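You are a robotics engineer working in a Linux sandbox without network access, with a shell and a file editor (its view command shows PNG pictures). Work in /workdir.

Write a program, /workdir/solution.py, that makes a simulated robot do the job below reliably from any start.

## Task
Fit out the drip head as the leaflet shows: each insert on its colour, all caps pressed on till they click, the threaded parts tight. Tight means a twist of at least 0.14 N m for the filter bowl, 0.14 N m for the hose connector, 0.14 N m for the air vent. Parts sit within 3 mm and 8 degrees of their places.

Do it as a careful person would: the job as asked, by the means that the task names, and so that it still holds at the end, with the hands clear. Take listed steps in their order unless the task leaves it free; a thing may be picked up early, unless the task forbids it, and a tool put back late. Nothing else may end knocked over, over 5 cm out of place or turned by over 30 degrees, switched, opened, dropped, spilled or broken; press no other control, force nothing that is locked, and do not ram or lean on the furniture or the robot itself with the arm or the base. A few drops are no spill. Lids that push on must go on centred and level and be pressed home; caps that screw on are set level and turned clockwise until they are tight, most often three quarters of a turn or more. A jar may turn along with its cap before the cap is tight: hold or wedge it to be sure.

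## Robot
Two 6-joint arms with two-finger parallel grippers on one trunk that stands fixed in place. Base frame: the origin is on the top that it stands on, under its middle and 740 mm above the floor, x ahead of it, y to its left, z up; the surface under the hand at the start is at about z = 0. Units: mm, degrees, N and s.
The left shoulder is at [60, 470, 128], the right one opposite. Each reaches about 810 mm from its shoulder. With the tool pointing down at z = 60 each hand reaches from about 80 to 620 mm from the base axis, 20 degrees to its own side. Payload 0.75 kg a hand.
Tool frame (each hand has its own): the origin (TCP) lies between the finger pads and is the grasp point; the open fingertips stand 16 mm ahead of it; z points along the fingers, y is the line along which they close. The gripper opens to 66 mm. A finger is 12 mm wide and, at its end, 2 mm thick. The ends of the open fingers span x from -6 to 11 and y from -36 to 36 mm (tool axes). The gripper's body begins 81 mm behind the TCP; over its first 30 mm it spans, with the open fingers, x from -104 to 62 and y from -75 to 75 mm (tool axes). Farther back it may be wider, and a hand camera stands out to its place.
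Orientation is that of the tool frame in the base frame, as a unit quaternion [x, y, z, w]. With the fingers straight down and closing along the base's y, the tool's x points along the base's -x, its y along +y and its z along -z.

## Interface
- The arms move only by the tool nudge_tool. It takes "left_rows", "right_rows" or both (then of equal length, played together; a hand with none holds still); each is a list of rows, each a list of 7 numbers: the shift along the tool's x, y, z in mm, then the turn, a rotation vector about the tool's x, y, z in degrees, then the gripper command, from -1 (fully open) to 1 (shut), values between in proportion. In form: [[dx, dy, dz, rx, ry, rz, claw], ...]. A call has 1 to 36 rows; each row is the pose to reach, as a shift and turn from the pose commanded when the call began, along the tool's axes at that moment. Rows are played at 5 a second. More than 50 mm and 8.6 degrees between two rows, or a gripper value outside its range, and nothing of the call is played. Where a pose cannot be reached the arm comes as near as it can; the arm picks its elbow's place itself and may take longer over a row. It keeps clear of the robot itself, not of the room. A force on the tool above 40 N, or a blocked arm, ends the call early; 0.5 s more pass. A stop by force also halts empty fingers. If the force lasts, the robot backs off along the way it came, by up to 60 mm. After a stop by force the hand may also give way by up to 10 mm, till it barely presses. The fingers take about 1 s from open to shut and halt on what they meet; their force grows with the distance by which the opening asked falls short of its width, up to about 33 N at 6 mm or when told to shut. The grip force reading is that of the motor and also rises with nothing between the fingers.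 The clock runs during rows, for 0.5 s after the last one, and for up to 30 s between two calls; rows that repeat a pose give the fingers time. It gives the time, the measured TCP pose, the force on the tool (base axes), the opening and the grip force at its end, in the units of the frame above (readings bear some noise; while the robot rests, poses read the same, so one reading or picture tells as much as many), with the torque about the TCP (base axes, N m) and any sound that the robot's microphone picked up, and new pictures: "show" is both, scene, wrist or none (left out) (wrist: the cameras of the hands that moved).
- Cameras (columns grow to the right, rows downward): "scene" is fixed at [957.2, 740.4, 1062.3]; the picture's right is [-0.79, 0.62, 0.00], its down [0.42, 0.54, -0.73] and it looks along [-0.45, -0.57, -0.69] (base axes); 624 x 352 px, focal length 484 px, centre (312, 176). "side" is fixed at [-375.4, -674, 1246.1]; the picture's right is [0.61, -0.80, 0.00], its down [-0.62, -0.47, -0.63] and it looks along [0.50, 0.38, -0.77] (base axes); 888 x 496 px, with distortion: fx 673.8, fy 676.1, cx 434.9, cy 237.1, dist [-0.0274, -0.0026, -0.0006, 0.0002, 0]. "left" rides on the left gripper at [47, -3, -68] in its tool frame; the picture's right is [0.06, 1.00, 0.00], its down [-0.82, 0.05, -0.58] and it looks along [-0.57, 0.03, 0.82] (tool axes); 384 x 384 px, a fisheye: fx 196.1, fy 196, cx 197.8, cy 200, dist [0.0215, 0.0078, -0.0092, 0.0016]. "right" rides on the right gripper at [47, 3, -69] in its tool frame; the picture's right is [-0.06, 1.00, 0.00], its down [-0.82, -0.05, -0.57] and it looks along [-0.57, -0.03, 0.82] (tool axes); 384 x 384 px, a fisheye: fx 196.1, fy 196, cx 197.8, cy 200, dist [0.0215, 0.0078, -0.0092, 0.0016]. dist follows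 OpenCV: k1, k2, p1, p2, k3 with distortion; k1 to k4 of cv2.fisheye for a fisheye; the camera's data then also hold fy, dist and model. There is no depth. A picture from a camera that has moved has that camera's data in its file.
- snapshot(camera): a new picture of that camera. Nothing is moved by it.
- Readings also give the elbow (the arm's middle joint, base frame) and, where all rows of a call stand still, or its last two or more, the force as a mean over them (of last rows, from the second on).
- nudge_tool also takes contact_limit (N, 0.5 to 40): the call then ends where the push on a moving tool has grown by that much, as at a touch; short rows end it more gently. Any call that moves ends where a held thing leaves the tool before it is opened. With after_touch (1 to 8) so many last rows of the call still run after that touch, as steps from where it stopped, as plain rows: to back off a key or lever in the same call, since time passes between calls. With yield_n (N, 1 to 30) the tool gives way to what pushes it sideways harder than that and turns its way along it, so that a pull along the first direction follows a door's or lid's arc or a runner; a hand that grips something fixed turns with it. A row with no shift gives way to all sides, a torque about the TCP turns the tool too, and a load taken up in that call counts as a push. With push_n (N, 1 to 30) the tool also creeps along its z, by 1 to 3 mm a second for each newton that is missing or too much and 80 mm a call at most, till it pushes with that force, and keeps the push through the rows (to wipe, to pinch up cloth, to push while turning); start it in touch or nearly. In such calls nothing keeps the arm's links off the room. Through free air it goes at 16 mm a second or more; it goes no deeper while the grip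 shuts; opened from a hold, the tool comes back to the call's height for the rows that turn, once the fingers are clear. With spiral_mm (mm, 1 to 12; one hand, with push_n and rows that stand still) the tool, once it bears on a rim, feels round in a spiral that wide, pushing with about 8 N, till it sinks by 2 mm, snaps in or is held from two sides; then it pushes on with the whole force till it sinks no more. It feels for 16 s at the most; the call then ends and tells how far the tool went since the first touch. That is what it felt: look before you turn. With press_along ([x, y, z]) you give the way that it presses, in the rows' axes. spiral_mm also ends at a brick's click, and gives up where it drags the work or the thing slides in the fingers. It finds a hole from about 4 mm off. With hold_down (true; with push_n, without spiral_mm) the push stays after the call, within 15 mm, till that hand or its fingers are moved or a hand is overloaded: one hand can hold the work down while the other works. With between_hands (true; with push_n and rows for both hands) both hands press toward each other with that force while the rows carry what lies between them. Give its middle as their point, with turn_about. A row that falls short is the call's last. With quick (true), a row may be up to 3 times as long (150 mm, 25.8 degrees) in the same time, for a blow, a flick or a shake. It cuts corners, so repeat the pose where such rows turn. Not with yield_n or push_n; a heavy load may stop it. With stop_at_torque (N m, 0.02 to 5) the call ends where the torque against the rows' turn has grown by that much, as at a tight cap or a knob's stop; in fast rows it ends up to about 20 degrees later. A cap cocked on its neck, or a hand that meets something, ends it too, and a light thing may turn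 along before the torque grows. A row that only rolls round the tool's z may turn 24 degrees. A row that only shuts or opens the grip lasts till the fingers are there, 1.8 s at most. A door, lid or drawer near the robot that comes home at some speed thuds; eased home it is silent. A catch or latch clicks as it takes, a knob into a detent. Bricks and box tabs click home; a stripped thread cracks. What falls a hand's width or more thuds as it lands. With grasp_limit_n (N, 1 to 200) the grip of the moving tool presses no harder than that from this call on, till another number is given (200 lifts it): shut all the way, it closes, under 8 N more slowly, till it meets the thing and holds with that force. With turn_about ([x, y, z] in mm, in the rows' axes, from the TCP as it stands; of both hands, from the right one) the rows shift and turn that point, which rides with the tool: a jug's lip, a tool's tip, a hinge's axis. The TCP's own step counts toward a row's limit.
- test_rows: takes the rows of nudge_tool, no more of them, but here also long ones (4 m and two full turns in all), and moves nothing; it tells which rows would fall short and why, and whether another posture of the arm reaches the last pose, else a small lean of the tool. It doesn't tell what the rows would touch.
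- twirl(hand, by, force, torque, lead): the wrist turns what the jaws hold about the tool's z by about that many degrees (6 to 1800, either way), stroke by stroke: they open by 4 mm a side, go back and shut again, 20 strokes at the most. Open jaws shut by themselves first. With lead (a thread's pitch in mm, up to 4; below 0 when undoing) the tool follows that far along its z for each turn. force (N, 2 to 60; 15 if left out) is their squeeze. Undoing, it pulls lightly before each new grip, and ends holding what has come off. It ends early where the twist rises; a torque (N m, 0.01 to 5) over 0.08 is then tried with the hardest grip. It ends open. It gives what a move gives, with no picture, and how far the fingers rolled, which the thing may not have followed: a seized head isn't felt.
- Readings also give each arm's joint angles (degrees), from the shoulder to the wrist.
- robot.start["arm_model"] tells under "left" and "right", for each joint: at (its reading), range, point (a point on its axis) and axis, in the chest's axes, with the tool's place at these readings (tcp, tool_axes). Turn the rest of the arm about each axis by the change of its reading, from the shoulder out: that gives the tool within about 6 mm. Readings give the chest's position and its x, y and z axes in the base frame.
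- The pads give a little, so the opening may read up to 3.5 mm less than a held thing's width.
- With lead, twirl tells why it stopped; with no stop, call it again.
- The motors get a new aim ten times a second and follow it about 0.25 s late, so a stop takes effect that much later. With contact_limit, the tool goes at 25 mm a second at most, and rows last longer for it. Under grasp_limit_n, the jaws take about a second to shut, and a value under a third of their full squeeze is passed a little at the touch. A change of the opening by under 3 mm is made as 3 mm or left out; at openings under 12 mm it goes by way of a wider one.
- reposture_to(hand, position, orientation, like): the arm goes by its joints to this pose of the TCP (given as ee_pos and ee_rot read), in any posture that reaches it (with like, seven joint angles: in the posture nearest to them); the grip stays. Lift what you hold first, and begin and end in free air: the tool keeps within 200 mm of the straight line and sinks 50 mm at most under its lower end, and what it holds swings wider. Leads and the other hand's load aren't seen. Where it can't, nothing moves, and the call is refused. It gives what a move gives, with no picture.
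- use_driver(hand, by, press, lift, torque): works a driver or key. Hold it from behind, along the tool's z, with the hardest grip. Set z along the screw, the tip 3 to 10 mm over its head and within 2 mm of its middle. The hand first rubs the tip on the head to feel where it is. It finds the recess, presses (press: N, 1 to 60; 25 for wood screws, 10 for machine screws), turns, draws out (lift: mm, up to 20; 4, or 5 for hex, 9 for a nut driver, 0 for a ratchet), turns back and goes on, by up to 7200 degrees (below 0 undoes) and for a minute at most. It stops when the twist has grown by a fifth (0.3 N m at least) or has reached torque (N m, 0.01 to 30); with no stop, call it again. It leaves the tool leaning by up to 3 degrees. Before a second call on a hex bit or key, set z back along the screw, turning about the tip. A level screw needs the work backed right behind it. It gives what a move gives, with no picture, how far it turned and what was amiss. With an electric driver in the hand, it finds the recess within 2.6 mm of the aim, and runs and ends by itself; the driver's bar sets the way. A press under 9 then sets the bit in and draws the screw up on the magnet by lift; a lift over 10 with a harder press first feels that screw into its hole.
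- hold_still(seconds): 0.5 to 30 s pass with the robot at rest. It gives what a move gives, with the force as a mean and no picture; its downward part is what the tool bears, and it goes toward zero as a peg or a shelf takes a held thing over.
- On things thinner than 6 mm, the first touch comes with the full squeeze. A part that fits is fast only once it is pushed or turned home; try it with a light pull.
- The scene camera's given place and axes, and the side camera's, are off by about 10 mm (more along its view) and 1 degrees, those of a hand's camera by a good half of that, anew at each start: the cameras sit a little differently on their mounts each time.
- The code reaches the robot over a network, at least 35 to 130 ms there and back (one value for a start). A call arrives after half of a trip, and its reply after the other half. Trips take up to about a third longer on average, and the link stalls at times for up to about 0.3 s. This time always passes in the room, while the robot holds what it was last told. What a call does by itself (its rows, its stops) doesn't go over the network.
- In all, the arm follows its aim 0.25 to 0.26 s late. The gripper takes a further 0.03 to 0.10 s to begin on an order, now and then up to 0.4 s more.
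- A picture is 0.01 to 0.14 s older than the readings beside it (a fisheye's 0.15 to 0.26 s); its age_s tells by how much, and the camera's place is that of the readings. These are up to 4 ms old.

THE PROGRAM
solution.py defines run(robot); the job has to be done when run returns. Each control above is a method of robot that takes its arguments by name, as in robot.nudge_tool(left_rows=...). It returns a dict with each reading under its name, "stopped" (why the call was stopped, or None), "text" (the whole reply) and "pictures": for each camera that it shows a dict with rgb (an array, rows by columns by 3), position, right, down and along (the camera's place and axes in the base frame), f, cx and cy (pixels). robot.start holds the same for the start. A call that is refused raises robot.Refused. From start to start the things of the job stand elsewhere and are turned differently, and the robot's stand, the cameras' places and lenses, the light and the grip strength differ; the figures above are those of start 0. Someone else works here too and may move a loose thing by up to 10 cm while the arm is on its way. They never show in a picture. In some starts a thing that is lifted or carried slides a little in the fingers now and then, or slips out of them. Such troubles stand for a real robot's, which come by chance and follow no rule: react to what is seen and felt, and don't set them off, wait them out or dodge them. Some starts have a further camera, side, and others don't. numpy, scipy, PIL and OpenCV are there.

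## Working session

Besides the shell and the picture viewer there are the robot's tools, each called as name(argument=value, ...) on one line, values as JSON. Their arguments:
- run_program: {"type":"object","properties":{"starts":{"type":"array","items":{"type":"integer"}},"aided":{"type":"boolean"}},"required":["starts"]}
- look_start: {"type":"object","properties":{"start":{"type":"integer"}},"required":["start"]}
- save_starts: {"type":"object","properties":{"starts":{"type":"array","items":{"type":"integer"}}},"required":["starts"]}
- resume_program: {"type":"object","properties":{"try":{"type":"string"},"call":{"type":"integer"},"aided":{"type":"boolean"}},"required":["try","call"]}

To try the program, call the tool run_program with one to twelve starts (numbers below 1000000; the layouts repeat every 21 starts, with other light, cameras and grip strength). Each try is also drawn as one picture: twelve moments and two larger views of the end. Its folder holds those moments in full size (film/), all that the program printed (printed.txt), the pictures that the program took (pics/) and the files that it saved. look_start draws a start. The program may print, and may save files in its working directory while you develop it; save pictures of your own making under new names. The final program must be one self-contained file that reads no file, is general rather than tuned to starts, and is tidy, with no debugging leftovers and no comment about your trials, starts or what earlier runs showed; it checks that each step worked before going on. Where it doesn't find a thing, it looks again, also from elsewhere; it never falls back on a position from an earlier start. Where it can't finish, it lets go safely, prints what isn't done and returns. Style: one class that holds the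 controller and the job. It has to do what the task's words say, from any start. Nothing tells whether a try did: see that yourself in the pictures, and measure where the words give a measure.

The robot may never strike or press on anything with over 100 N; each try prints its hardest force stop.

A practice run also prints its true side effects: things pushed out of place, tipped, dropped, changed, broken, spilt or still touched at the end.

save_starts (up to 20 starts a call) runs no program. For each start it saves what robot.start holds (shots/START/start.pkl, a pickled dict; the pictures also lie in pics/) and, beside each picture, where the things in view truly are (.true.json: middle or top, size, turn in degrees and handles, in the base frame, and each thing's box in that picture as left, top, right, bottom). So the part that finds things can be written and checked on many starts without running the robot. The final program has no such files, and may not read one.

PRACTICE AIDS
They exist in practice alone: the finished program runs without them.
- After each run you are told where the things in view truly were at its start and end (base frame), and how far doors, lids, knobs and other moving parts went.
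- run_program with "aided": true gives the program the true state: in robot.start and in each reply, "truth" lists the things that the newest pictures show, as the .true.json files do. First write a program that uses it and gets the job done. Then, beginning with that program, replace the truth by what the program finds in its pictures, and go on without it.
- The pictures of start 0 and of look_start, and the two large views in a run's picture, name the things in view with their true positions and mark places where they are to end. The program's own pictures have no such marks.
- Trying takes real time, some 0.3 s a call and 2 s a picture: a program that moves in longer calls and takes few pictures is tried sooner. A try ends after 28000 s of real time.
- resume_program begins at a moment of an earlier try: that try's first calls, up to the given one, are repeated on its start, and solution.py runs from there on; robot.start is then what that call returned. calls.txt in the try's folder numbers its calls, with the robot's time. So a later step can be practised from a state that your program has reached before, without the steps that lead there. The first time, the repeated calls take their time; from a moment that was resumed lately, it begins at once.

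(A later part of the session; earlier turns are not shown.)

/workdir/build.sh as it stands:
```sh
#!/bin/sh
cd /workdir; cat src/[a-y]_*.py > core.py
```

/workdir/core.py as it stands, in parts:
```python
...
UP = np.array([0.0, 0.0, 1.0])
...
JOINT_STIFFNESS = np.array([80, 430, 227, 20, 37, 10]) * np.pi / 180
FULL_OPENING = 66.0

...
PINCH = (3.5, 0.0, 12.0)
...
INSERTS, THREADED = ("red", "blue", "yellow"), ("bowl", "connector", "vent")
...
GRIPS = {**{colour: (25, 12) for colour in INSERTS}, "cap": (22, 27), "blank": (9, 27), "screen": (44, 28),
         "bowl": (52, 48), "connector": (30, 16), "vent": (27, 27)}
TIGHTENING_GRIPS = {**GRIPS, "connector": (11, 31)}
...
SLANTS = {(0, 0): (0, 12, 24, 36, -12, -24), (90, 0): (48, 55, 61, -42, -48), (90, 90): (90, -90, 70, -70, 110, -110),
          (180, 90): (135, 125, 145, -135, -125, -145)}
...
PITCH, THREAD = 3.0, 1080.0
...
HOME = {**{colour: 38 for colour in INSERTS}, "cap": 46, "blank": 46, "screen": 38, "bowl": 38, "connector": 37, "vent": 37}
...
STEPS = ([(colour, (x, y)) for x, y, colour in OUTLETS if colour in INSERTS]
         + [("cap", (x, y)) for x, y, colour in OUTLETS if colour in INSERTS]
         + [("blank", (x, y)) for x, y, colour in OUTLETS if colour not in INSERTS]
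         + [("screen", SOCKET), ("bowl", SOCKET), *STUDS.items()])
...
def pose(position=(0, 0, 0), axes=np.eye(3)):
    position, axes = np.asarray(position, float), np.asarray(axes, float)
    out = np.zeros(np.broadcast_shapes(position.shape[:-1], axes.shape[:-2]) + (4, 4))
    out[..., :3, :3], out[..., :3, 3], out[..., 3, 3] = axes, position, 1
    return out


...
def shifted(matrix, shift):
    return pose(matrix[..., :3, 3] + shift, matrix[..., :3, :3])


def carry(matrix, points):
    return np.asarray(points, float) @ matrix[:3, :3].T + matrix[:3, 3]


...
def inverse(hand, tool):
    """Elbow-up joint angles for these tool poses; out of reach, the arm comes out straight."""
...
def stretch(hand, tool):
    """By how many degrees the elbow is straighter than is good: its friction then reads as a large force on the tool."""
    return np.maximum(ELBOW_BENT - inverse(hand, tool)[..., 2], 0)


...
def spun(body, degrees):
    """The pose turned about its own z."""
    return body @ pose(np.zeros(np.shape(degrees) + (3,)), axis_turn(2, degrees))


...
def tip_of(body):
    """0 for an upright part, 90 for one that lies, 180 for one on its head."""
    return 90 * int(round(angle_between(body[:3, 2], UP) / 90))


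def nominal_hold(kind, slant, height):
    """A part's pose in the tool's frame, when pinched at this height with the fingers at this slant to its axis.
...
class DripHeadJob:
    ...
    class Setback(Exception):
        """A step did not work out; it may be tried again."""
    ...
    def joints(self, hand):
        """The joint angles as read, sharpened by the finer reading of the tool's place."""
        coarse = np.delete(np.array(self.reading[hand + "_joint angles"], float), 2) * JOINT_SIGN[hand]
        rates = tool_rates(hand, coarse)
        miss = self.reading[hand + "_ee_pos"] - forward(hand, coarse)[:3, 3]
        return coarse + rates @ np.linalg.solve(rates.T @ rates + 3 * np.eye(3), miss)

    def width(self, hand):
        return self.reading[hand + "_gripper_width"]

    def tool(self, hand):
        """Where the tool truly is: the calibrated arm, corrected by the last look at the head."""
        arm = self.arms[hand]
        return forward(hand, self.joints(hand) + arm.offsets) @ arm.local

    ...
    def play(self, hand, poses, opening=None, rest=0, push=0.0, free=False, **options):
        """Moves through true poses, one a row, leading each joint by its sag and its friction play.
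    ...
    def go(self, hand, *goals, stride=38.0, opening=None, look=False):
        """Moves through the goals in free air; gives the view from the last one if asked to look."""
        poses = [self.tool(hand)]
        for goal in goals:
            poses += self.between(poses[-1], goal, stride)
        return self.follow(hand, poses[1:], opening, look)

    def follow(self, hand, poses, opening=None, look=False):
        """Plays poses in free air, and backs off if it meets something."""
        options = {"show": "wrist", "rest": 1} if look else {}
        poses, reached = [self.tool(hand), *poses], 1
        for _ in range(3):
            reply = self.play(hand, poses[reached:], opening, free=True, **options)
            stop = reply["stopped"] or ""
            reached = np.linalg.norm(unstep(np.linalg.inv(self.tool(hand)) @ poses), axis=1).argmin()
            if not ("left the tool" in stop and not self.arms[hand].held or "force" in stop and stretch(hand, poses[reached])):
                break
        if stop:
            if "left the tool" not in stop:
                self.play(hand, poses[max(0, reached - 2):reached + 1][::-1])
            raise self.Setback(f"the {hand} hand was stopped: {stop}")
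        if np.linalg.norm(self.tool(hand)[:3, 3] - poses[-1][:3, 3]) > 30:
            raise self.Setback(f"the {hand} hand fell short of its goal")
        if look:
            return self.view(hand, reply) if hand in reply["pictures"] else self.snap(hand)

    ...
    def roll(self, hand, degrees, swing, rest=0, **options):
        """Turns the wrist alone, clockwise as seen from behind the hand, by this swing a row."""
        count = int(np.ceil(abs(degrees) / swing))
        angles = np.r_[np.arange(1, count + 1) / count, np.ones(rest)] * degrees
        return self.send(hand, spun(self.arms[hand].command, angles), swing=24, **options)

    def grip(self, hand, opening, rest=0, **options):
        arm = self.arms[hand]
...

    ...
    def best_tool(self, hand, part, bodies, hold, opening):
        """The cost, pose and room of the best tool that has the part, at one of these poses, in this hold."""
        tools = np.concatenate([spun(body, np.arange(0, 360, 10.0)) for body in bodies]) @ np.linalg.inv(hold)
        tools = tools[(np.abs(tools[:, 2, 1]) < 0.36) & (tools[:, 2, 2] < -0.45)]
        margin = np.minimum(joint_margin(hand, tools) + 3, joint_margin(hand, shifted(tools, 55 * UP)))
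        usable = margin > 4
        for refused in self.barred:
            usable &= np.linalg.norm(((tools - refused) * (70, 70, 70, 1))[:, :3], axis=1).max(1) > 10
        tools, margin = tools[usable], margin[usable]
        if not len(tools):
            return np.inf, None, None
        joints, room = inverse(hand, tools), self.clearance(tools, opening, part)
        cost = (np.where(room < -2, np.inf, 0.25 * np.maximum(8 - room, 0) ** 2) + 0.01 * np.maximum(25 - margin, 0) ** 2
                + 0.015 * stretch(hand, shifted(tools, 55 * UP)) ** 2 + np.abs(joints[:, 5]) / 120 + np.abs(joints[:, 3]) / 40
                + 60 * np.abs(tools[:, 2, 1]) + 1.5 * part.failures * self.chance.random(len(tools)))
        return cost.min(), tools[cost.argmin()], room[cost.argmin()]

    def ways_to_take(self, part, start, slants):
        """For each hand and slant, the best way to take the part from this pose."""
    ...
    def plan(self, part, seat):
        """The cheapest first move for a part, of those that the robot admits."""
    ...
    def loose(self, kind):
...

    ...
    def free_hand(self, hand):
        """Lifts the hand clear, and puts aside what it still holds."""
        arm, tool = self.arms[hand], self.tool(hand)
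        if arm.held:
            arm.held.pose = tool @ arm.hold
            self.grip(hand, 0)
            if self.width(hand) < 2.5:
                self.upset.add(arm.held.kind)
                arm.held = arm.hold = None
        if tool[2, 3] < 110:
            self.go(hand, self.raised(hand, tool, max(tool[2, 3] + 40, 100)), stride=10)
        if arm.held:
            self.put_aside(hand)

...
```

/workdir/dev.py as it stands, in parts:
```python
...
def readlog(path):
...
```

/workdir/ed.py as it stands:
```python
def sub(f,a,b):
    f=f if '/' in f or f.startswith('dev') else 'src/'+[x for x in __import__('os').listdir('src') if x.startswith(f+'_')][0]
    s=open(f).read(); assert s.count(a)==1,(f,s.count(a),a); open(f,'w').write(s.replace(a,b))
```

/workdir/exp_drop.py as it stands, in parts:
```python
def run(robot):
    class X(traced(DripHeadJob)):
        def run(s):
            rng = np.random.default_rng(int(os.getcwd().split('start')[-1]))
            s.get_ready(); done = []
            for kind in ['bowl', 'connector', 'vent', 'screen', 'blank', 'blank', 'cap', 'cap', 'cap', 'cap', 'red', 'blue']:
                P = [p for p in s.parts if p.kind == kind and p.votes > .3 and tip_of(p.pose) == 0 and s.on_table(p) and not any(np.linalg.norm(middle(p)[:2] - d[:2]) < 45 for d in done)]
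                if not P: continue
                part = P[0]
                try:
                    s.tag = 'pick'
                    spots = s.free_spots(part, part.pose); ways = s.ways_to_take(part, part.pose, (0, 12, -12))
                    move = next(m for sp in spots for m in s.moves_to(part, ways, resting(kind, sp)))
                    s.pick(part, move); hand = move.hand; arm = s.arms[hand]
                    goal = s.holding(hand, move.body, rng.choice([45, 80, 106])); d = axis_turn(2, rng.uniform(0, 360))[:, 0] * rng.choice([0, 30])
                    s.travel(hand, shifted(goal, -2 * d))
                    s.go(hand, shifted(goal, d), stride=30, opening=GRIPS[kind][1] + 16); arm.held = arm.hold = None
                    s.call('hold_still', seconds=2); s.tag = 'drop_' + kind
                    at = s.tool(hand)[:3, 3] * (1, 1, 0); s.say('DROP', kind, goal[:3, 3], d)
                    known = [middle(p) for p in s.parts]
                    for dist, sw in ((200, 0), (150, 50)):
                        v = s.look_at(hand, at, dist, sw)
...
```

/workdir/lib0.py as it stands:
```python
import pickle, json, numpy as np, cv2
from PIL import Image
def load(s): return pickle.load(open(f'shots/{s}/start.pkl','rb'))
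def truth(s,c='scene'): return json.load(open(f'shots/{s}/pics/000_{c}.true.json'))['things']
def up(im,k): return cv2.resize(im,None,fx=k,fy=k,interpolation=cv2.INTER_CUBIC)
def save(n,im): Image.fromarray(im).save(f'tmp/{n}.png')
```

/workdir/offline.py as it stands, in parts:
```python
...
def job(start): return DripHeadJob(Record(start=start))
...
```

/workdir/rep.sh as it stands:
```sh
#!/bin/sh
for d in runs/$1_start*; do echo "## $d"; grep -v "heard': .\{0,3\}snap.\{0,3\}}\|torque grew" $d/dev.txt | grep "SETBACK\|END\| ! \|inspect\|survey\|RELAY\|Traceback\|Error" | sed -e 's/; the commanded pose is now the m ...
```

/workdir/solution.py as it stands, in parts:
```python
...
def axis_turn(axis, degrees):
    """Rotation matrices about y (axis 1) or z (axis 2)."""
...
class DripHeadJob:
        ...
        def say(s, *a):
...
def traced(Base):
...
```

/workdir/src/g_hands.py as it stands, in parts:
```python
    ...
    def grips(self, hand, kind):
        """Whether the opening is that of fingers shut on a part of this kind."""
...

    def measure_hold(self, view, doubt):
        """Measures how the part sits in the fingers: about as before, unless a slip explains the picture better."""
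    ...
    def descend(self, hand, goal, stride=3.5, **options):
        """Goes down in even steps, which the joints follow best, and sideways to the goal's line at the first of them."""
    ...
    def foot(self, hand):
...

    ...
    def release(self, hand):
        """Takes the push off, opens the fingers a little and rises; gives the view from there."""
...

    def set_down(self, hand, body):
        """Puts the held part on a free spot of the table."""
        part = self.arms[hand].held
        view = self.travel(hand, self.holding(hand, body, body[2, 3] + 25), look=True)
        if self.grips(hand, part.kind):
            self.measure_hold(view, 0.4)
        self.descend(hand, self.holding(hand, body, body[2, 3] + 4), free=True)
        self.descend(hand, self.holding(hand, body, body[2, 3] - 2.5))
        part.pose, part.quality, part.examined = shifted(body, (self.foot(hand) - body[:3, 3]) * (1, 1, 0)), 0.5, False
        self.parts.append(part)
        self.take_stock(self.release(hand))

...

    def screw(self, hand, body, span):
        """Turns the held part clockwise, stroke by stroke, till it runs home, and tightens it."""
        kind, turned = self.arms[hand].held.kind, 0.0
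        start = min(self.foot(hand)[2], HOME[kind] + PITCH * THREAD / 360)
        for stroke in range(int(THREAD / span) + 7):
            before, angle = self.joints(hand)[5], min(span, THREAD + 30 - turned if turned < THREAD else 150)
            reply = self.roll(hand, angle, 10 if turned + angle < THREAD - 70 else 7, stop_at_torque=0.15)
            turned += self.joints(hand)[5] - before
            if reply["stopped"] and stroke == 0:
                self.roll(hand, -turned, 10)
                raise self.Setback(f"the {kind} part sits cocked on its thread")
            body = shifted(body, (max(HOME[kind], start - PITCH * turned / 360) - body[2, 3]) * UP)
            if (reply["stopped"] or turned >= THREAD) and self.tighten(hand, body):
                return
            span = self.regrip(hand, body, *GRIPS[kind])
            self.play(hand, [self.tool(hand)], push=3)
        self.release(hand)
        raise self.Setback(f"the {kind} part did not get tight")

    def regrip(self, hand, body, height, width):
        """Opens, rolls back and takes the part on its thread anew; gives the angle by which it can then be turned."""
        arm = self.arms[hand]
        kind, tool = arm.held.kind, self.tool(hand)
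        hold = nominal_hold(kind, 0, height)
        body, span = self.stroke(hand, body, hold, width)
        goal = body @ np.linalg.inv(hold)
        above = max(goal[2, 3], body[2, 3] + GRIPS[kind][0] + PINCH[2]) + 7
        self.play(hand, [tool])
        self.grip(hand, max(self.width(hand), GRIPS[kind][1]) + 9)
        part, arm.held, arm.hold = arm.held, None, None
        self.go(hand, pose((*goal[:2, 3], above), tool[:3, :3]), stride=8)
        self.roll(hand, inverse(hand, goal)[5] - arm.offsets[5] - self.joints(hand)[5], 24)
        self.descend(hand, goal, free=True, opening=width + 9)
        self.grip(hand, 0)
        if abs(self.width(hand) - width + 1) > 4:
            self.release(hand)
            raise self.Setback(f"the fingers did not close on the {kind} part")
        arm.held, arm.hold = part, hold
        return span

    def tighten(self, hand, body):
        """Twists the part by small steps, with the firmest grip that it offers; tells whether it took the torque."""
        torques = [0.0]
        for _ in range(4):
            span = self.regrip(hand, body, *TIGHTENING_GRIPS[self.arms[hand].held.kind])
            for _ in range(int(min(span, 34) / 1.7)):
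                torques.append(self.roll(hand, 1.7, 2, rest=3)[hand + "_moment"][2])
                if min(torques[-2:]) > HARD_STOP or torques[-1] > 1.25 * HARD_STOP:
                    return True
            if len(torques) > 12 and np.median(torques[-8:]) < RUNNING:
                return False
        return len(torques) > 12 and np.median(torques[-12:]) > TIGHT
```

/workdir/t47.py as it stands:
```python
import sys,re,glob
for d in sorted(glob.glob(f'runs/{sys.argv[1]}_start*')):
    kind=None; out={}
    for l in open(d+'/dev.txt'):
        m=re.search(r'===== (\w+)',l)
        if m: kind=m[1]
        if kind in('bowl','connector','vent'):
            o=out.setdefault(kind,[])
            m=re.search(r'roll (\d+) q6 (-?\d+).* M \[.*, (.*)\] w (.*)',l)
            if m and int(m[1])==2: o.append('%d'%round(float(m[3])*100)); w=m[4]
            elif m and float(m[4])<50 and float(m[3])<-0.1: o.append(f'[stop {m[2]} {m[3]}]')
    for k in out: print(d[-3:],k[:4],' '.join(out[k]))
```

```bash
cd /workdir && cat > t80.py <<'E'
from offline import *
L=readlog('runs/023_start265/log.pkl')
for l in L[1:]:
    if 273<=l[4]['n']<=286:
        r=l[2]; print(l[4]['n'],len(l[1].get('left_rows',[])),r['left_ee_pos'],r['left_joint angles'],'w',r['left_gripper_width'],r['left_force'],[(t['centre'],t['tilt']) for t in r['truth'] if 'bowl' in t['name']],(r['stopped'] or '')[:20])
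X=[]
for d in sorted(glob.glob('runs/019_start*')+glob.glob('runs/02[23]_start*')):
    for l in readlog(d+'/log.pkl')[1:]:
        if l[0]=='nudge_tool':
            h='left' if 'left_rows' in l[1] else 'right'; r=l[2]
            X.append((r[h+'_joint angles'][3],np.linalg.norm(r[h+'_force']),r[h+'_ee_pos'][2],l[3] in THREADED, h=='left'))
X=np.array(X,float); pickle.dump(X,open('tmp/X.pkl','wb')); X[:,0]=np.abs(X[:,0])
for a in range(26,90,4):
    s=X[(X[:,0]>=a)&(X[:,0]<a+4)]
    if len(s): print(a,len(s),np.percentile(s[:,1],(50,90,100)).round(), 'thr low',((s[:,3]>0)&(s[:,2]<115)).sum())
E
python3 t80.py
```

```text
273 5 [432.6, 297.3, 109.6] [25.7, 14.6, 0.0, 93.7, -1.8, 73.9, -4.7] w 45.9 [-2.9, 0.4, -11.1] [([431.0, 294.0, 78.0], 0)] 
274 22 [288.0, -19.5, 169.8] [65.7, 45.5, 0.0, 30.3, -1.9, 106.1, 159.6] w 45.5 [-12.7, 29.7, -10.9] [([281.0, -24.0, 137.0], 3)] 
275 14 [286.6, -22.8, 123.3] [66.1, 43.4, 0.0, 43.2, -2.1, 95.3, 160.7] w 45.5 [14.0, -31.9, 4.9] [([280.0, -27.0, 90.0], 3)] 
276 4 [286.5, -22.3, 113.1] [66.0, 42.8, 0.0, 46.2, -1.9, 92.5, 160.2] w 45.5 [13.8, -32.9, 6.3] [([280.0, -27.0, 80.0], 0)] 
277 33 [286.3, -22.3, 112.3] [66.0, 43.1, 0.0, 45.9, -1.8, 92.9, 52.0] w 45.5 [5.5, -14.5, 6.0] [([280.0, -27.0, 79.0], 0)] stopped in row 13 (l
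278 11 [286.5, -22.3, 113.3] [66.0, 42.9, 0.0, 46.0, -1.8, 92.7, 159.7] w 45.5 [8.2, -18.8, 9.4] [([280.0, -27.0, 80.0], 0)] 
279 1 [286.5, -22.3, 113.3] [66.0, 42.9, 0.0, 46.0, -1.8, 92.7, 159.9] w 45.5 [6.1, -16.5, 8.0] [([280.0, -27.0, 80.0], 0)] 
280 33 [286.4, -21.3, 121.7] [66.0, 44.4, 0.0, 41.6, -1.9, 97.1, 160.1] w 45.5 [8.1, -17.7, 17.7] [([280.0, -27.0, 80.0], 0)] stopped in row 3 (le
281 34 [290.9, -21.7, 129.7] [65.7, 45.6, 0.0, 38.0, -2.2, 99.5, 159.6] w 27.1 [12.2, -25.0, 16.3] [([280.0, -27.0, 80.0], 0)] stopped in row 4 (le
282 33 [133.0, -17.8, 84.0] [82.0, 32.6, 0.0, 70.0, -1.2, 80.7, 1.9] w 0.0 [0.3, -6.1, 6.6] [([280.0, -27.0, 80.0], 0)] 
283 4 [137.2, -17.9, 66.4] [81.5, 33.4, 0.0, 72.0, -1.2, 77.5, 1.6] w 0.0 [1.2, -4.5, 6.1] [([280.0, -27.0, 80.0], 0)] 
284 1 [137.2, -18.4, 60.9] [81.5, 33.5, 0.0, 73.0, -1.2, 75.9, 1.6] w 0.0 [1.1, -7.0, 6.1] [([280.0, -27.0, 80.0], 0)] 
285 1 [137.1, -18.3, 58.5] [81.5, 33.7, 0.0, 73.1, -1.2, 75.8, 1.6] w 0.0 [-1.5, 9.9, 1.4] [([280.0, -27.0, 80.0], 0)] 
286 1 [137.1, -18.2, 58.3] [81.5, 33.7, 0.0, 73.1, -1.2, 75.8, 1.6] w 9.9 [1.1, -7.3, 2.3] [([280.0, -27.0, 80.0], 0)] 
26 1 [18. 18. 18.] thr low 0
30 1 [34. 34. 34.] thr low 0
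38 3 [32. 35. 35.] thr low 0
42 23 [11. 35. 39.] thr low 10
46 72 [11. 32. 36.] thr low 48
50 137 [ 9. 22. 30.] thr low 16
54 405 [10. 26. 29.] thr low 34
58 1007 [10. 25. 34.] thr low 208
62 744 [ 9. 24. 36.] thr low 65
66 614 [ 9. 22. 37.] thr low 88
70 784 [ 9. 21. 28.] thr low 196
74 1861 [ 8. 17. 33.] thr low 1059
78 355 [ 8. 18. 27.] thr low 49
82 612 [ 8. 15. 31.] thr low 255
86 1678 [ 8. 12. 27.] thr low 1202
```

```bash
cd /workdir && cat > t81.py <<'E'
from offline import *
import collections
G=collections.defaultdict(list)
for d in sorted(glob.glob('runs/01[59]_start*')+glob.glob('runs/02[23]_start*')):
    L=readlog(d+'/log.pkl'); H=L[-1][4]['head']; S=collections.defaultdict(list)
    if H is None: continue
    for l in L[1:]:
        if l[0]=='nudge_tool':
            h='left' if 'left_rows' in l[1] else 'right'; r=l[2]; p=carry(np.linalg.inv(H),r[h+'_ee_pos'])
            for kind,spot in STEPS:
                if kind==l[3] and np.linalg.norm(p[:2]-spot)<16 and p[2]<125: S[kind if kind not in INSERTS else 'ins',h,spot].append((abs(r[h+'_joint angles'][3]),np.linalg.norm(r[h+'_force']),np.linalg.norm(r[h+'_force'][:2])))
    for (k,h,s),v in S.items():
        v=np.array(v); G[k,int(np.median(v[:,0])//8*8)].append(round(v[:,1].max()))
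for k in sorted(G):
    if k[1]<88: print(k,len(G[k]),np.percentile(G[k],(0,50,90,100)))
E
python3 t81.py; grep -h "plan \(bowl\|screen\|conn\|vent\)" runs/019_start223/dev.txt runs/015_start*/dev.txt | awk '{for(i=1;i<=NF;i++) if($i=="cost" && $(i+1)>4) print}' | cut -c1-150
```

```text
('blank', 64) 6 [21. 24. 26. 26.]
('blank', 72) 13 [11.  20.  25.8 29. ]
('blank', 80) 7 [17.  23.  25.2 27. ]
('bowl', 40) 3 [34. 36. 36. 36.]
('bowl', 56) 5 [23.  25.  26.6 27. ]
('bowl', 64) 3 [18.  21.  21.8 22. ]
('bowl', 72) 29 [14. 18. 22. 23.]
('cap', 56) 52 [10. 23. 30. 34.]
('cap', 64) 35 [ 7.  22.  32.6 37. ]
('cap', 72) 48 [10.  18.5 27.  33. ]
('cap', 80) 20 [10.  21.  27.1 31. ]
('connector', 72) 1 [18. 18. 18. 18.]
('connector', 80) 5 [16.  18.  20.6 21. ]
('ins', 48) 10 [19.  26.  30.6 36. ]
('ins', 56) 47 [ 8.  12.  22.4 30. ]
('ins', 64) 36 [ 8. 12. 17. 20.]
('ins', 72) 47 [ 8. 10. 16. 19.]
('ins', 80) 31 [ 8. 10. 13. 18.]
('screen', 56) 7 [12.  18.  22.2 24. ]
('screen', 64) 6 [11.  13.5 19.5 21. ]
('screen', 72) 27 [ 7.  10.  13.4 19. ]
('vent', 56) 1 [24. 24. 24. 24.]
('vent', 64) 2 [24.  24.5 24.9 25. ]
('vent', 72) 4 [18.  20.  24.1 25. ]
('vent', 80) 16 [14. 18. 20. 21.]
[256 t504] plan bowl [438.11 290.99  32.11] tip 0 left slant 0 cost 9.5 direct
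[359 t712] plan vent [ 185.24 -136.92   17.76] tip 0 right slant 0 cost 6.2 RELAY [135. -40.   0.]
[289 t561] plan connector [487.48  21.94  22.  ] tip 0 left slant 24 cost 8.5 RELAY [485. 175.   0.]
[392 t752] plan vent [ 184.56 -138.72   20.5 ] tip 0 right slant 0 cost 6.2 RELAY [135. -40.   0.]
```

```bash
cd /workdir && python3 - <<'E'
from ed import sub
s=open('src/g_hands.py').read()
i=s.index('    def screw(self')
s=s[:i]+'''    def screw(self, hand, body, span):
        """Turns the held part clockwise, stroke by stroke, till it runs home, and tightens it."""
        part, turned = self.arms[hand].held, 0.0
        start = min(self.foot(hand)[2], HOME[part.kind] + PITCH * THREAD / 360)
        for stroke in range(int(THREAD / span) + 8):
            with suppress(self.Setback):
                if stroke:
                    span = self.regrip(hand, part, body, GRIPS)
                    self.play(hand, [self.tool(hand)], push=3)
                before, angle = self.joints(hand)[5], min(span, THREAD + 30 - turned if turned < THREAD else 150)
                reply = self.roll(hand, angle, 10 if turned + angle < THREAD - 70 else 7, stop_at_torque=0.15)
                turned, stiff = turned + self.joints(hand)[5] - before, "torque" in (reply["stopped"] or "")
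                body = shifted(body, (max(HOME[part.kind], start - PITCH * turned / 360) - body[2, 3]) * UP)
                if stiff and turned < THREAD / 2:
                    break
                if (stiff or turned >= THREAD) and self.tighten(hand, part, body):
                    return
        else:
            self.release(hand)
            raise self.Setback(f"the {part.kind} part did not get tight")
        while turned > -90:
            span = self.regrip(hand, part, body, GRIPS, undoing=True)
            self.roll(hand, -span, 10)
            turned -= span
        raise self.Setback(f"the {part.kind} part sat cocked on its thread")

    def regrip(self, hand, part, body, grips, undoing=False):
        """Opens, rolls back and takes the part on its thread anew; gives the angle by which it can then be turned."""
        arm, tool, (height, width) = self.arms[hand], self.tool(hand), grips[part.kind]
        hold = nominal_hold(part.kind, 0, height)
        body, span = self.stroke(hand, body, hold, width)
        goal = spun(body @ np.linalg.inv(hold), span * undoing)
        above = body[2, 3] + GRIPS[part.kind][0] + PINCH[2] + 7
        self.play(hand, [tool])
        self.grip(hand, max(self.width(hand), GRIPS[part.kind][1]) + 9)
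        arm.held = arm.hold = None
        self.go(hand, pose((*goal[:2, 3], above), tool[:3, :3]), stride=8)
        self.roll(hand, inverse(hand, goal)[5] - arm.offsets[5] - self.joints(hand)[5], 24)
        self.descend(hand, goal, free=True, opening=width + 9)
        self.grip(hand, 0)
        if abs(self.width(hand) - width + 1) > 4:
            raise self.Setback(f"the fingers did not close on the {part.kind} part")
        arm.held, arm.hold = part, hold
        return span

    def tighten(self, hand, part, body):
        """Twists the part by small steps, with the firmest grip that it offers; tells whether it took the torque."""
        torques = [0.0]
        for _ in range(4):
            span = self.regrip(hand, part, body, TIGHTENING_GRIPS)
'''+s[s.index('            for _ in range(int(min(span, 34) / 1.7)):'):]
open('src/g_hands.py','w').write(s)
sub('g','''        if self.grips(hand, part.kind):
            self.measure_hold(view, 0.4)
''','''        if self.width(hand) < EMPTY:
            raise self.Setback(f"the {part.kind} part has left the {hand} hand")
        if self.grips(hand, part.kind):
            self.measure_hold(view, 0.4)
''')
sub('h','self.width(hand) < 2.5','self.width(hand) < EMPTY')
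sub('a','FULL_OPENING = 66.0','FULL_OPENING, EMPTY = 66.0, 2.5')
sub('c','''        options = {"show": "wrist", "rest": 1} if look else {}
''','''        held, options = self.arms[hand].held, {"show": "wrist", "rest": 1} if look else {}
''')
sub('c','''            if not ("left the tool" in stop and not self.arms[hand].held or "force" in stop and stretch(hand, poses[reached])):
                break
''','''            harmless = "left the tool" in stop and not held or "force" in stop and stretch(hand, poses[reached])
            if not harmless or held and not self.grips(hand, held.kind):
                break
''')
sub('f','''        cost = (np.where(room < -2, np.inf, 0.25 * np.maximum(8 - room, 0) ** 2) + 0.01 * np.maximum(25 - margin, 0) ** 2
                + 0.015 * stretch(hand, shifted(tools, 55 * UP)) ** 2 + np.abs(joints[:, 5]) / 120 + np.abs(joints[:, 3]) / 40
                + 60 * np.abs(tools[:, 2, 1]) + 1.5 * part.failures * self.chance.random(len(tools)))
''','''        cost = (np.where(room < -2, np.inf, 0.25 * np.maximum(8 - room, 0) ** 2) + 0.01 * np.maximum(25 - margin, 0) ** 2
                + 0.015 * stretch(hand, shifted(tools, 55 * UP)) ** 2 + 0.05 * stretch(hand, shifted(tools, 20 * UP)) ** 2
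                + np.abs(joints[:, 5]) / 120 + np.abs(joints[:, 3]) / 40 + 60 * np.abs(tools[:, 2, 1])
                + 1.5 * part.failures * self.chance.random(len(tools)))
''')
E
./build.sh; cat > t82.py <<'E'
"""replans every logged first plan from the checkpoints; prints changes and elbow angles"""
from offline import *
import sys,re
from multiprocessing import Pool
def one(d):
    L=readlog(d+'/log.pkl'); j=job(L[0][2]); j.admitted=lambda *a: True; out=[]
    f=sorted(glob.glob(d+'/state_*.pkl'),key=lambda s:int(s.split('_')[-1][:-4]))
    for k,(s,(kind,spot)) in enumerate(zip(f,STEPS)):
        j.__dict__.update({a:b for a,b in pickle.load(open(s,'rb')).items() if a in ('head','parts','fitted','walls','table','rack','arms')})
        P=sorted(j.loose(kind),key=lambda p:-min(p.votes,.6)+tip_of(p.pose)/300)
        if not P or tip_of(P[0].pose): continue
        seat=j.head@pose((*spot,HOME[kind])); t=time.time()
        try: m=j.plan(P[0],seat)
        except j.Setback as e: out.append(f'{kind}:FAIL'); continue
        e=inverse(m.hand,m.pick)[2],inverse(m.hand,m.body@np.linalg.inv(m.hold))[2]
        if min(e)<57 or m.goal is not seat or m.cost>9: out.append('%s:%s sl%d c%.0f e%.0f/%.0f%s'%(kind,m.hand[0],round(np.degrees(np.arctan2(-m.hold[0,2],-m.hold[2,2]))),m.cost,*e,'' if m.goal is seat else ' RELAY'))
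    return d[9:]+' L%d '%(int(d.split('start')[1])%21)+'; '.join(out)
if __name__=='__main__':
    D={int(d.split('start')[1])%21:d for d in sorted(glob.glob('runs/02[23]_start*')) if len(glob.glob(d+'/state_*'))>14}
    with Pool(2) as p: print('\n'.join(p.map(one,[D[k] for k in sorted(D)])))
E
time python3 t82.py
```

```text
start252 L0 red:r sl12 c17 e83/66
start253 L1 cap:l sl12 c2 e57/67
start254 L2 yellow:r sl-12 c11 e149/61
start255 L3 red:r sl-24 c14 e141/61
start235 L4 red:r sl-12 c11 e148/62
start236 L5 vent:l sl36 c11 e70/91 RELAY
start237 L6 
start238 L7 yellow:r sl-24 c14 e144/82; connector:l sl12 c8 e54/121 RELAY
start260 L8 connector:l sl12 c7 e63/115 RELAY
start261 L9 yellow:r sl-12 c11 e149/61; bowl:l sl0 c4 e52/76
start241 L10 blank:r sl12 c2 e56/112; connector:l sl0 c4 e51/99
start263 L11 red:r sl24 c14 e115/100; yellow:r sl0 c5 e128/56; screen:l sl0 c1 e57/76; connector:l sl24 c8 e62/106 RELAY
start243 L12 yellow:r sl-24 c14 e143/60; yellow:r sl0 c7 e54/90; cap:r sl0 c1 e111/57; connector:l sl12 c7 e62/119 RELAY
start265 L13 blue:r sl-12 c10 e147/107; bowl:l sl0 c17 e97/47
start245 L14 yellow:r sl0 c6 e69/57; yellow:r sl-24 c14 e143/74; blue:r sl-12 c9 e141/61; cap:l sl24 c3 e57/84
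start267 L15 blue:r sl24 c15 e124/111; cap:r sl0 c1 e55/106
start247 L16 
start248 L17 bowl:l sl0 c6 e100/94 RELAY
start270 L18 red:r sl24 c11 e65/81; cap:r sl0 c1 e122/57
start250 L19 cap:r sl0 c1 e110/56
start272 L20 blue:r sl-12 c9 e145/73; yellow:r sl0 c5 e110/56
real	0m45.597s
user	1m16.731s
sys	0m2.547s
```

```bash
cd /workdir && python3 - <<'E'
from ed import sub
sub('f','''            if (tip, next_tip) not in SLANTS or any(move.cost < 15 + tip / 5 for move in moves):
                continue
            ways = self.ways_to_take(part, start, SLANTS[tip, next_tip])
''','''            to_beat = min([move.cost for move in moves], default=np.inf)
            if (tip, next_tip) not in SLANTS or to_beat < 12 + tip / 4:
                continue
            ways = [way for way in self.ways_to_take(part, start, SLANTS[tip, next_tip]) if way.cost + 6 < to_beat]
''')
sub('f','''moves += [move] if move.cost < np.inf else []''','''moves += [move] if move.cost < to_beat else []''')
E
./build.sh; sed -i 's/if not P or tip_of(P\[0\].pose): continue/if not P: continue/; s/^        if min(e)<57 or m.goal is not seat or m.cost>9: out.append(/        if min(e)<53 or m.goal is not seat or time.time()-t>3: out.append("%.0fs "%(time.time()-t)+/' t82.py; time python3 t82.py
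```

```text
start252 L0 
start253 L1 
start254 L2 
start255 L3 4s red:r sl-24 c14 e141/61
start235 L4 
start236 L5 0s vent:l sl36 c11 e70/91 RELAY
start237 L6 1s yellow:r sl55 c16 e139/87 RELAY
start238 L7 5s yellow:r sl-24 c14 e144/82; 0s connector:l sl12 c8 e54/121 RELAY
start260 L8 0s connector:l sl12 c7 e63/115 RELAY
start261 L9 2s red:r sl-90 c28 e145/134 RELAY; 0s bowl:l sl0 c4 e52/76
start241 L10 1s blue:r sl-90 c26 e54/67 RELAY; 0s connector:l sl0 c4 e51/99
start263 L11 0s connector:l sl24 c8 e62/106 RELAY
start243 L12 4s yellow:r sl-24 c14 e143/60; 0s connector:l sl12 c7 e62/119 RELAY
start265 L13 1s yellow:r sl61 c27 e143/116 RELAY; 1s blue:r sl61 c17 e139/90 RELAY; 1s bowl:l sl0 c6 e97/89 RELAY
start245 L14 4s yellow:r sl-24 c14 e143/74
start267 L15 
start247 L16 
start248 L17 1s bowl:l sl0 c6 e100/94 RELAY
start270 L18 
start250 L19 
start272 L20 1s red:r sl-42 c33 e130/97 RELAY
real	0m49.948s
user	1m32.439s
sys	0m1.730s
```

```bash
cd /workdir && sed -i 's|to_beat < 12 + tip / 4|to_beat < 12 + tip / 5|' src/f_plan.py && cat resume.sh && ./resume.sh 023_start265 268 3 && tail -22 solution.py
```

```text
#!/bin/sh
# ./resume.sh RUNDIR CALL STEPS : solution.py that goes on from a checkpoint for so many steps
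cd /workdir; ./build.sh
{ cat core.py; echo; sed -e '/from core import/d' dev.py; cat <<X
def run(robot):
    j = traced(DripHeadJob)(robot, '/workdir/runs/$1/state_$2.pkl'); j.barred = []
    try:
        for kind, spot in STEPS[len(j.fitted):][:$3]: j.fit(kind, spot)
    except Exception: j.say(traceback.format_exc())
    j.say('END', len(j.fitted))
X
} > solution.py; python3 -c "import solution"
            r = super().inspect(point, *a, **k); s.say('  inspect', point.round(), r is not None, [(p.kind, *middle(p).round().astype(int).tolist(), tip_of(p.pose), round(float(p.votes), 1)) for p in s.parts if np.linalg.norm((middle(p) - point)[:2]) < 60]); return r
        def examine(s, view, part, *a):
            old = tip_of(part.pose); r = super().examine(view, part, *a)
            if old or tip_of(part.pose) or not r: s.say('  examine', part.kind, r, old, '->', tip_of(part.pose), part.pose[:3, 2], part.examined, s.near(middle(part)))
            return r
        def survey(s, hand, *a, **k):
            s.say('survey', hand, *a); return super().survey(hand, *a, **k)
        def run(s):
            try: super().run(); s.say('END', len(s.fitted))
            except Exception: s.say(traceback.format_exc()); s.say('END CRASH', len(s.fitted))
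        def get_ready(s):
            s.tag = 'survey'; super().get_ready()
            for h, a in s.arms.items(): s.say(h, 'offs', a.offsets, (a.mount - a.given_mount)[:3, 3])
            s.say('head', unstep(s.head), [(p.kind, *middle(p).round().astype(int).tolist(), round(float(p.votes), 2)) for p in s.parts]); s.checkpoint()
    return T
def readlog0(run): return [pickle.load(open(f'/workdir/runs/{run}/log.pkl', 'rb'))[2]]
def run(robot):
    j = traced(DripHeadJob)(robot, '/workdir/runs/023_start265/state_268.pkl'); j.barred = []
    try:
        for kind, spot in STEPS[len(j.fitted):][:3]: j.fit(kind, spot)
    except Exception: j.say(traceback.format_exc())
    j.say('END', len(j.fitted))
```

```bash
cd /workdir && python3 - <<'E'
s=open('solution.py').read()
s=s.replace("def run(robot):\n    j = traced(DripHeadJob)(robot,","""class X(traced(DripHeadJob)):
    done = ()
    def enter(s, hand, body):
        if s.tag == 'vent' and 'vent' not in s.done:
            s.done += ('vent',); s.say('INJECT tilt'); body = body @ pose((0, 0, 0), axis_turn(1, 11))
        return super().enter(hand, body)
    def roll(s, hand, degrees, swing, *a, **k):
        if s.tag == 'connector' and 'connector' not in s.done and degrees > 200:
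            s.done += ('connector',); s.say('INJECT stop'); r = dict(super().roll(hand, 200, swing, *a, **k)); r['stopped'] = 'torque'; return r
        if degrees < 0 and swing == 10: s.say('  undo', degrees)
        return super().roll(hand, degrees, swing, *a, **k)
def run(robot):
    j = X(robot,""")
open('solution.py','w').write(s)
E
python3 -c "import solution"
```

```text
(no output)
```

resume_program(try="023_start265", call=268, aided=true)

```text
start 265: the program ran to its end; ended at 1042 s after 275 calls; force stops 0; side effects: none; picture: runs/024_start265/film.png
truly, at the start (base frame, mm): red flow insert middle [102.0, -54.0, 17.0], turned 14.0 degrees; blue flow insert middle [187.0, -566.0, 17.0], turned -101.0 degrees; yellow flow insert middle [395.0, -516.0, 17.0], turned 85.0 degrees; yellow flow insert middle [100.0, -340.0, 6.0], turned 142.0 degrees; red flow insert middle [91.0, 10.0, 17.0], turned 88.0 degrees; blue flow insert middle [197.0, -340.0, 6.0], turned 11.0 degrees; filter screen middle [10.0, 95.0, 28.0], turned 159.0 degrees; clear outlet cap middle [129.0, -272.0, 21.0], turned -126.0 degrees; clear outlet cap middle [192.0, -239.0, 21.0], turned -51.0 degrees; blanking cap middle [409.0, -378.0, 8.0], turned -25.0 degrees; clear outlet cap middle [374.0, -219.0, 21.0], turned -179.0 degrees; clear outlet cap middle [356.0, -331.0, 21.0], turned -127.0 degrees; clear outlet cap middle [512.0, -423.0, 21.0], turned 72.0 degrees; clear outlet cap middle [439.0, -118.0, 21.0], turned 55.0 degrees; blanking cap middle [342.0, -518.0, 8.0], turned -4.0 degrees; filter bowl middle [432.0, 294.0, 33.0], turned -35.0 degrees
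truly, at the end (base frame, mm): red flow insert middle [308.0, -95.0, 55.0], turned -6.0 degrees; blue flow insert middle [252.0, -195.0, 55.0], turned -31.0 degrees; yellow flow insert middle [252.0, -95.0, 55.0], turned 155.0 degrees; yellow flow insert middle [308.0, -245.0, 55.0], turned 9.0 degrees; red flow insert middle [252.0, -145.0, 55.0], turned 108.0 degrees; blue flow insert middle [308.0, -145.0, 55.0], turned -62.0 degrees; filter screen middle [280.0, -28.0, 66.0], turned 158.0 degrees; clear outlet cap middle [308.0, -95.0, 67.0], turned -136.0 degrees; clear outlet cap middle [308.0, -145.0, 67.0], turned -1.0 degrees; blanking cap middle [252.0, -245.0, 54.0], turned 14.0 degrees; clear outlet cap middle [252.0, -95.0, 67.0], turned -150.0 degrees; clear outlet cap middle [308.0, -245.0, 67.0], turned -108.0 degrees; clear outlet cap middle [252.0, -145.0, 67.0], turned 135.0 degrees; clear outlet cap middle [252.0, -195.0, 67.0], turned 65.0 degrees; blanking cap middle [308.0, -195.0, 54.0], turned 56.0 degrees; filter bowl middle [280.0, -27.0, 71.0], turned 55.0 degrees
```

```bash
cd /workdir && grep -v "roll 2 \|locate\|hold \|head \|every row\|checkpoint" runs/024_start265/dev.txt | sed -e 's/; the commanded pose is now the measured one//' | cut -c1-150; python3 t47.py 024
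```

```text
[268 t507] ===== bowl (0, 143.2)
[269 t507]   admitted True 6 [135.09  24.51  64.  ] [-0.17  0.98 -0.  ] [ 0. -0. -1.]
[269 t507] plan bowl [441.22 289.99  32.11] tip 0 left slant 0 cost 6.1 RELAY [135.  25.   0.]
[272 t515]   desc z 52.1 err [-1.09 -1.37  0.34] tilt 0.1 F [4.6, -1.3, 6.4] M [0.09, 0.45, 0.06]
[276 t525]   desc z 4.1 err [-0.49  1.03  0.1 ] tilt 0.1 F [-0.8, -5.7, 5.8] M [0.43, 0.16, 0.06]
[277 t526]   desc z 2.0 err [ 0.34 -0.89  4.46] tilt 0.5 F [-0.6, -10.7, 16.5] M [0.33, -0.14, 0.06]
[280 t530]   released [('filter bo', [130.0, 28.0, 33.0], 0, [0.0, 66.0])]
[282 t534]   admitted True 6 [136.6   19.77  64.  ] [-0.17 -0.98 -0.  ] [ 0.  0. -1.]
[282 t534] plan bowl [136.52  19.27  32.11] tip 0 right slant 0 cost 0.0 direct
[285 t543]   desc z 51.3 err [0.07 0.09 0.64] tilt 0.1 F [0.2, 4.0, 6.6] M [-0.3, 0.1, -0.05]
[289 t556]   desc z 56.8 err [ 0.43  2.11 -0.23] tilt 0.2 F [2.0, 2.5, 5.9] M [-0.33, 0.12, -0.02]
[290 t558]   desc z 48.0 err [ 0.3  -0.08  1.97] tilt 0.1 F [2.7, 5.5, 12.3] M [-0.29, 0.19, 0.1]
[291 t565]   roll 325 q6 162 z 45.2 F [1.5, 1.0, 5.5] M [-0.05, 0.33, 0.06] w 45.5
[296 t573]   desc z 95.6 err [ 0.32 -0.06 -0.7 ] tilt 0.2 F [0.9, 4.6, 6.5] M [-0.37, 0.1, -0.01]
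[299 t586]   roll 325 q6 161 z 39.4 F [-4.5, -8.4, 0.2] M [0.46, -0.44, 0.01] w 46.5
[304 t593]   desc z 93.2 err [-0.    0.13 -0.39] tilt 0.1 F [1.7, 4.1, 6.0] M [-0.33, 0.1, 0.01]
[307 t603]   roll 325 q6 161 z 37.5 F [1.9, 3.9, 6.9] M [-0.35, 0.1, 0.06] w 45.9
[312 t611]   desc z 90.1 err [ 0.92 -0.31 -0.79] tilt 0.2 F [1.2, 4.7, 6.2] M [-0.35, 0.06, -0.01]
[315 t618]    ! {'stopped': 'stopped in row 16 (right hand): the torque grew by the amount asked'}
[315 t618]   roll 137 q6 -64 z 36.5 F [4.5, 8.0, 4.3] M [-0.28, 0.23, -0.26] w 45.9
[320 t623]   desc z 90.4 err [ 0.27 -0.88  0.37] tilt 0.1 F [2.1, 3.3, 6.5] M [-0.24, 0.25, 0.04]
[331 t638]   released [('filter sc', [280.0, -28.0, 66.0], 0, [38.0, 93.0]), ('filter bo', [280.0, -27.0, 71.0], 0, [38.0, 104.0])]
[331 t638] ===== connector (-34, 208.7)
[331 t638] plan connector [267.6  199.66  18.01] tip 0 left slant 0 cost 0.1 direct
[335 t652]   desc z 30.4 err [ 0.19 -0.28  0.56] tilt 0.2 F [0.3, -4.9, 6.5] M [0.4, 0.2, -0.02]
[339 t662]   desc z 54.3 err [-0.73 -0.19  0.28] tilt 0.1 F [1.2, -4.8, 7.0] M [0.36, 0.27, 0.01]
[340 t664]   desc z 43.4 err [-0.69 -1.98  0.43] tilt 0.4 F [1.1, -7.8, 9.7] M [0.33, 0.08, 0.0]
[340 t664] INJECT stop
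[341 t669]   roll 200 q6 39 z 42.5 F [1.2, -4.9, 6.5] M [0.25, 0.13, 0.04] w 14.9
[345 t674]   roll 125 q6 164 z 80.5 F [9.2, -19.9, 1.3] M [0.17, 0.07, 0.04] w 24.8
[346 t674]   desc z 71.1 err [-0.14  0.45 -0.71] tilt 0.1 F [1.4, -2.2, 5.3] M [0.26, 0.04, 0.01]
[347 t676]   undo -325.0
[348 t683] SETBACK the connector part sat cocked on its thread
[350 t685]   put_aside
[352 t694]   desc z 4.6 err [-1.33 -0.17  0.59] tilt 0.1 F [2.2, -3.1, 6.6] M [0.44, 0.12, -0.05]
[353 t695]   desc z -2.5 err [-1.31 -0.03  0.03] tilt 0.2 F [0.7, -3.9, 10.3] M [0.59, 0.14, -0.02]
[356 t699]   released []
[356 t699] plan connector [212.7  137.61  18.01] tip 0 left slant 0 cost 0.4 direct
[359 t703]   desc z 29.7 err [-0.26 -0.41 -0.12] tilt 0.1 F [3.0, -4.0, 6.9] M [0.39, 0.23, 0.03]
[363 t715]   desc z 53.7 err [ 0.31  0.35 -0.31] tilt 0.1 F [2.8, -4.2, 7.7] M [0.33, 0.3, -0.02]
[364 t716]   desc z 43.6 err [-0.33 -2.02  0.64] tilt 0.4 F [3.5, -7.3, 10.1] M [0.37, 0.11, 0.01]
[365 t725]   roll 325 q6 164 z 41.7 F [2.3, -6.0, 3.4] M [-0.07, -0.06, 0.03] w 14.9
[370 t732]   desc z 70.2 err [ 1.5   0.44 -0.69] tilt 0.1 F [2.2, -4.7, 6.5] M [0.38, 0.15, -0.03]
[373 t744]   roll 325 q6 164 z 38.0 F [1.9, -7.5, 9.6] M [-0.14, 0.09, 0.12] w 14.9
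[378 t751]   desc z 67.9 err [ 0.12 -0.53 -0.35] tilt 0.2 F [3.4, -4.3, 7.3] M [0.46, 0.12, -0.05]
[381 t761]   roll 325 q6 164 z 34.9 F [1.3, -7.0, 6.7] M [-0.14, -0.13, 0.07] w 14.9
[386 t768]   desc z 65.5 err [ 1.   -0.33 -1.5 ] tilt 0.1 F [2.8, -5.8, 6.0] M [0.32, 0.28, 0.02]
[389 t778]   roll 136 q6 -25 z 33.4 F [7.7, -18.4, 11.6] M [0.07, 0.16, 0.3] w 14.9
[394 t784]   desc z 48.2 err [-0.03 -1.42  0.17] tilt 0.2 F [3.1, -5.5, 6.7] M [0.36, 0.3, 0.02]
[410 t806]   released []
[410 t806] ===== vent (34, 208.7)
[412 t811]   admitted True 6 [135.09 -39.51  39.  ] [-0.17 -0.98 -0.  ] [ 0.  0. -1.]
[412 t811] plan vent [ 185.97 -138.74   17.76] tip 0 right slant 0 cost 6.2 RELAY [135. -40.   0.]
[415 t819]   desc z 26.3 err [-0.36  0.53  0.12] tilt 0.2 F [2.0, 3.0, 6.7] M [-0.36, 0.06, 0.04]
[419 t827]   desc z 6.0 err [-0.77 -0.02  2.03] tilt 0.1 F [0.3, 3.8, 5.8] M [-0.35, 0.05, -0.01]
[420 t828]   desc z -0.9 err [1.16 0.38 1.63] tilt 0.1 F [0.0, 3.5, 9.8] M [-0.46, 0.03, 0.01]
[423 t832]   released []
[425 t837]   admitted True 6 [136.14 -40.55  39.  ] [-0.17  0.98 -0.  ] [ 0. -0. -1.]
[425 t837] plan vent [136.05 -40.05  17.76] tip 0 left slant 0 cost 0.0 direct
[428 t846]   desc z 26.5 err [-0.37  0.52 -0.2 ] tilt 0.2 F [1.3, -6.7, 6.3] M [0.5, -0.06, 0.02]
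[430 t849] INJECT tilt
[432 t858]   desc z 53.9 err [-0.54  1.71 -0.1 ] tilt 0.2 F [1.6, -3.7, 5.6] M [0.2, 0.18, 0.01]
[433 t859]   desc z 46.0 err [-0.27 -1.23  3.03] tilt 0.4 F [3.8, -5.4, 11.5] M [0.49, 0.23, -0.01]
[434 t868]   roll 325 q6 165 z 45.0 F [-2.0, 0.7, 6.1] M [-0.36, -0.22, 0.07] w 25.7
[439 t876]   desc z 66.9 err [-0.36  2.87 -3.35] tilt 0.4 F [-9.3, 17.9, -3.8] M [-0.38, -0.09, 0.01]
[442 t888]   roll 325 q6 161 z 37.8 F [-6.5, 10.8, 1.9] M [-0.24, -0.21, 0.06] w 25.7
[447 t897]   desc z 69.0 err [ 1.26 -1.01  1.46] tilt 0.1 F [1.1, -1.4, 5.1] M [0.0, 0.06, 0.05]
[450 t910]   roll 325 q6 161 z 39.8 F [-0.7, -1.1, 4.2] M [0.2, -0.28, 0.05] w 25.7
[455 t917]   desc z 65.7 err [ 0.31 -0.14  0.82] tilt 0.3 F [3.2, -5.6, 6.6] M [0.47, 0.12, 0.0]
[458 t925]   roll 136 q6 -28 z 36.6 F [-2.9, 5.3, -0.5] M [-0.02, -0.24, 0.04] w 25.7
[463 t931]   desc z 64.9 err [0.14 0.02 0.94] tilt 0.1 F [2.2, -5.0, 6.5] M [0.4, 0.19, 0.0]
[489 t965]   desc z 64.1 err [-1.08 -0.23  0.13] tilt 0.1 F [4.3, -5.1, 6.5] M [0.32, 0.28, 0.0]
[492 t974]   roll 150 q6 -14 z 35.3 F [5.7, -7.6, 4.5] M [0.42, 0.05, 0.08] w 25.7
[497 t980]   desc z 64.3 err [0.02 0.13 0.32] tilt 0.1 F [4.3, -5.0, 6.7] M [0.4, 0.24, 0.0]
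[523 t1014]   desc z 64.1 err [ 0.79 -0.21  0.13] tilt 0.1 F [4.7, -4.3, 7.1] M [0.39, 0.19, -0.01]
[526 t1021]    ! {'stopped': 'stopped in row 12 (left hand): the torque grew by the amount asked'}
[526 t1021]   roll 150 q6 -87 z 35.0 F [0.2, 1.1, 0.2] M [0.2, 0.15, -0.24] w 25.4
[531 t1026]   desc z 63.7 err [-0.79  0.   -0.32] tilt 0.3 F [2.6, -5.4, 6.7] M [0.44, 0.14, -0.04]
[543 t1042]   released []
[543 t1042] END 18
265 bowl [stop -64 -0.26] 25 25 30 28 26 26 53
265 conn 19 17 30 27 33 33 29 27 31 35 43 46
265 vent 5 10 11 7 6 10 7 3 4 3 5 7 2 7 10 5 4 14 6 4 9 11 10 16 7 3 8 3 11 6 5 6 11 9 7 3 0 6 5 5 [stop -87 -0.24] 23 27 26 32 30 33 30 45
```

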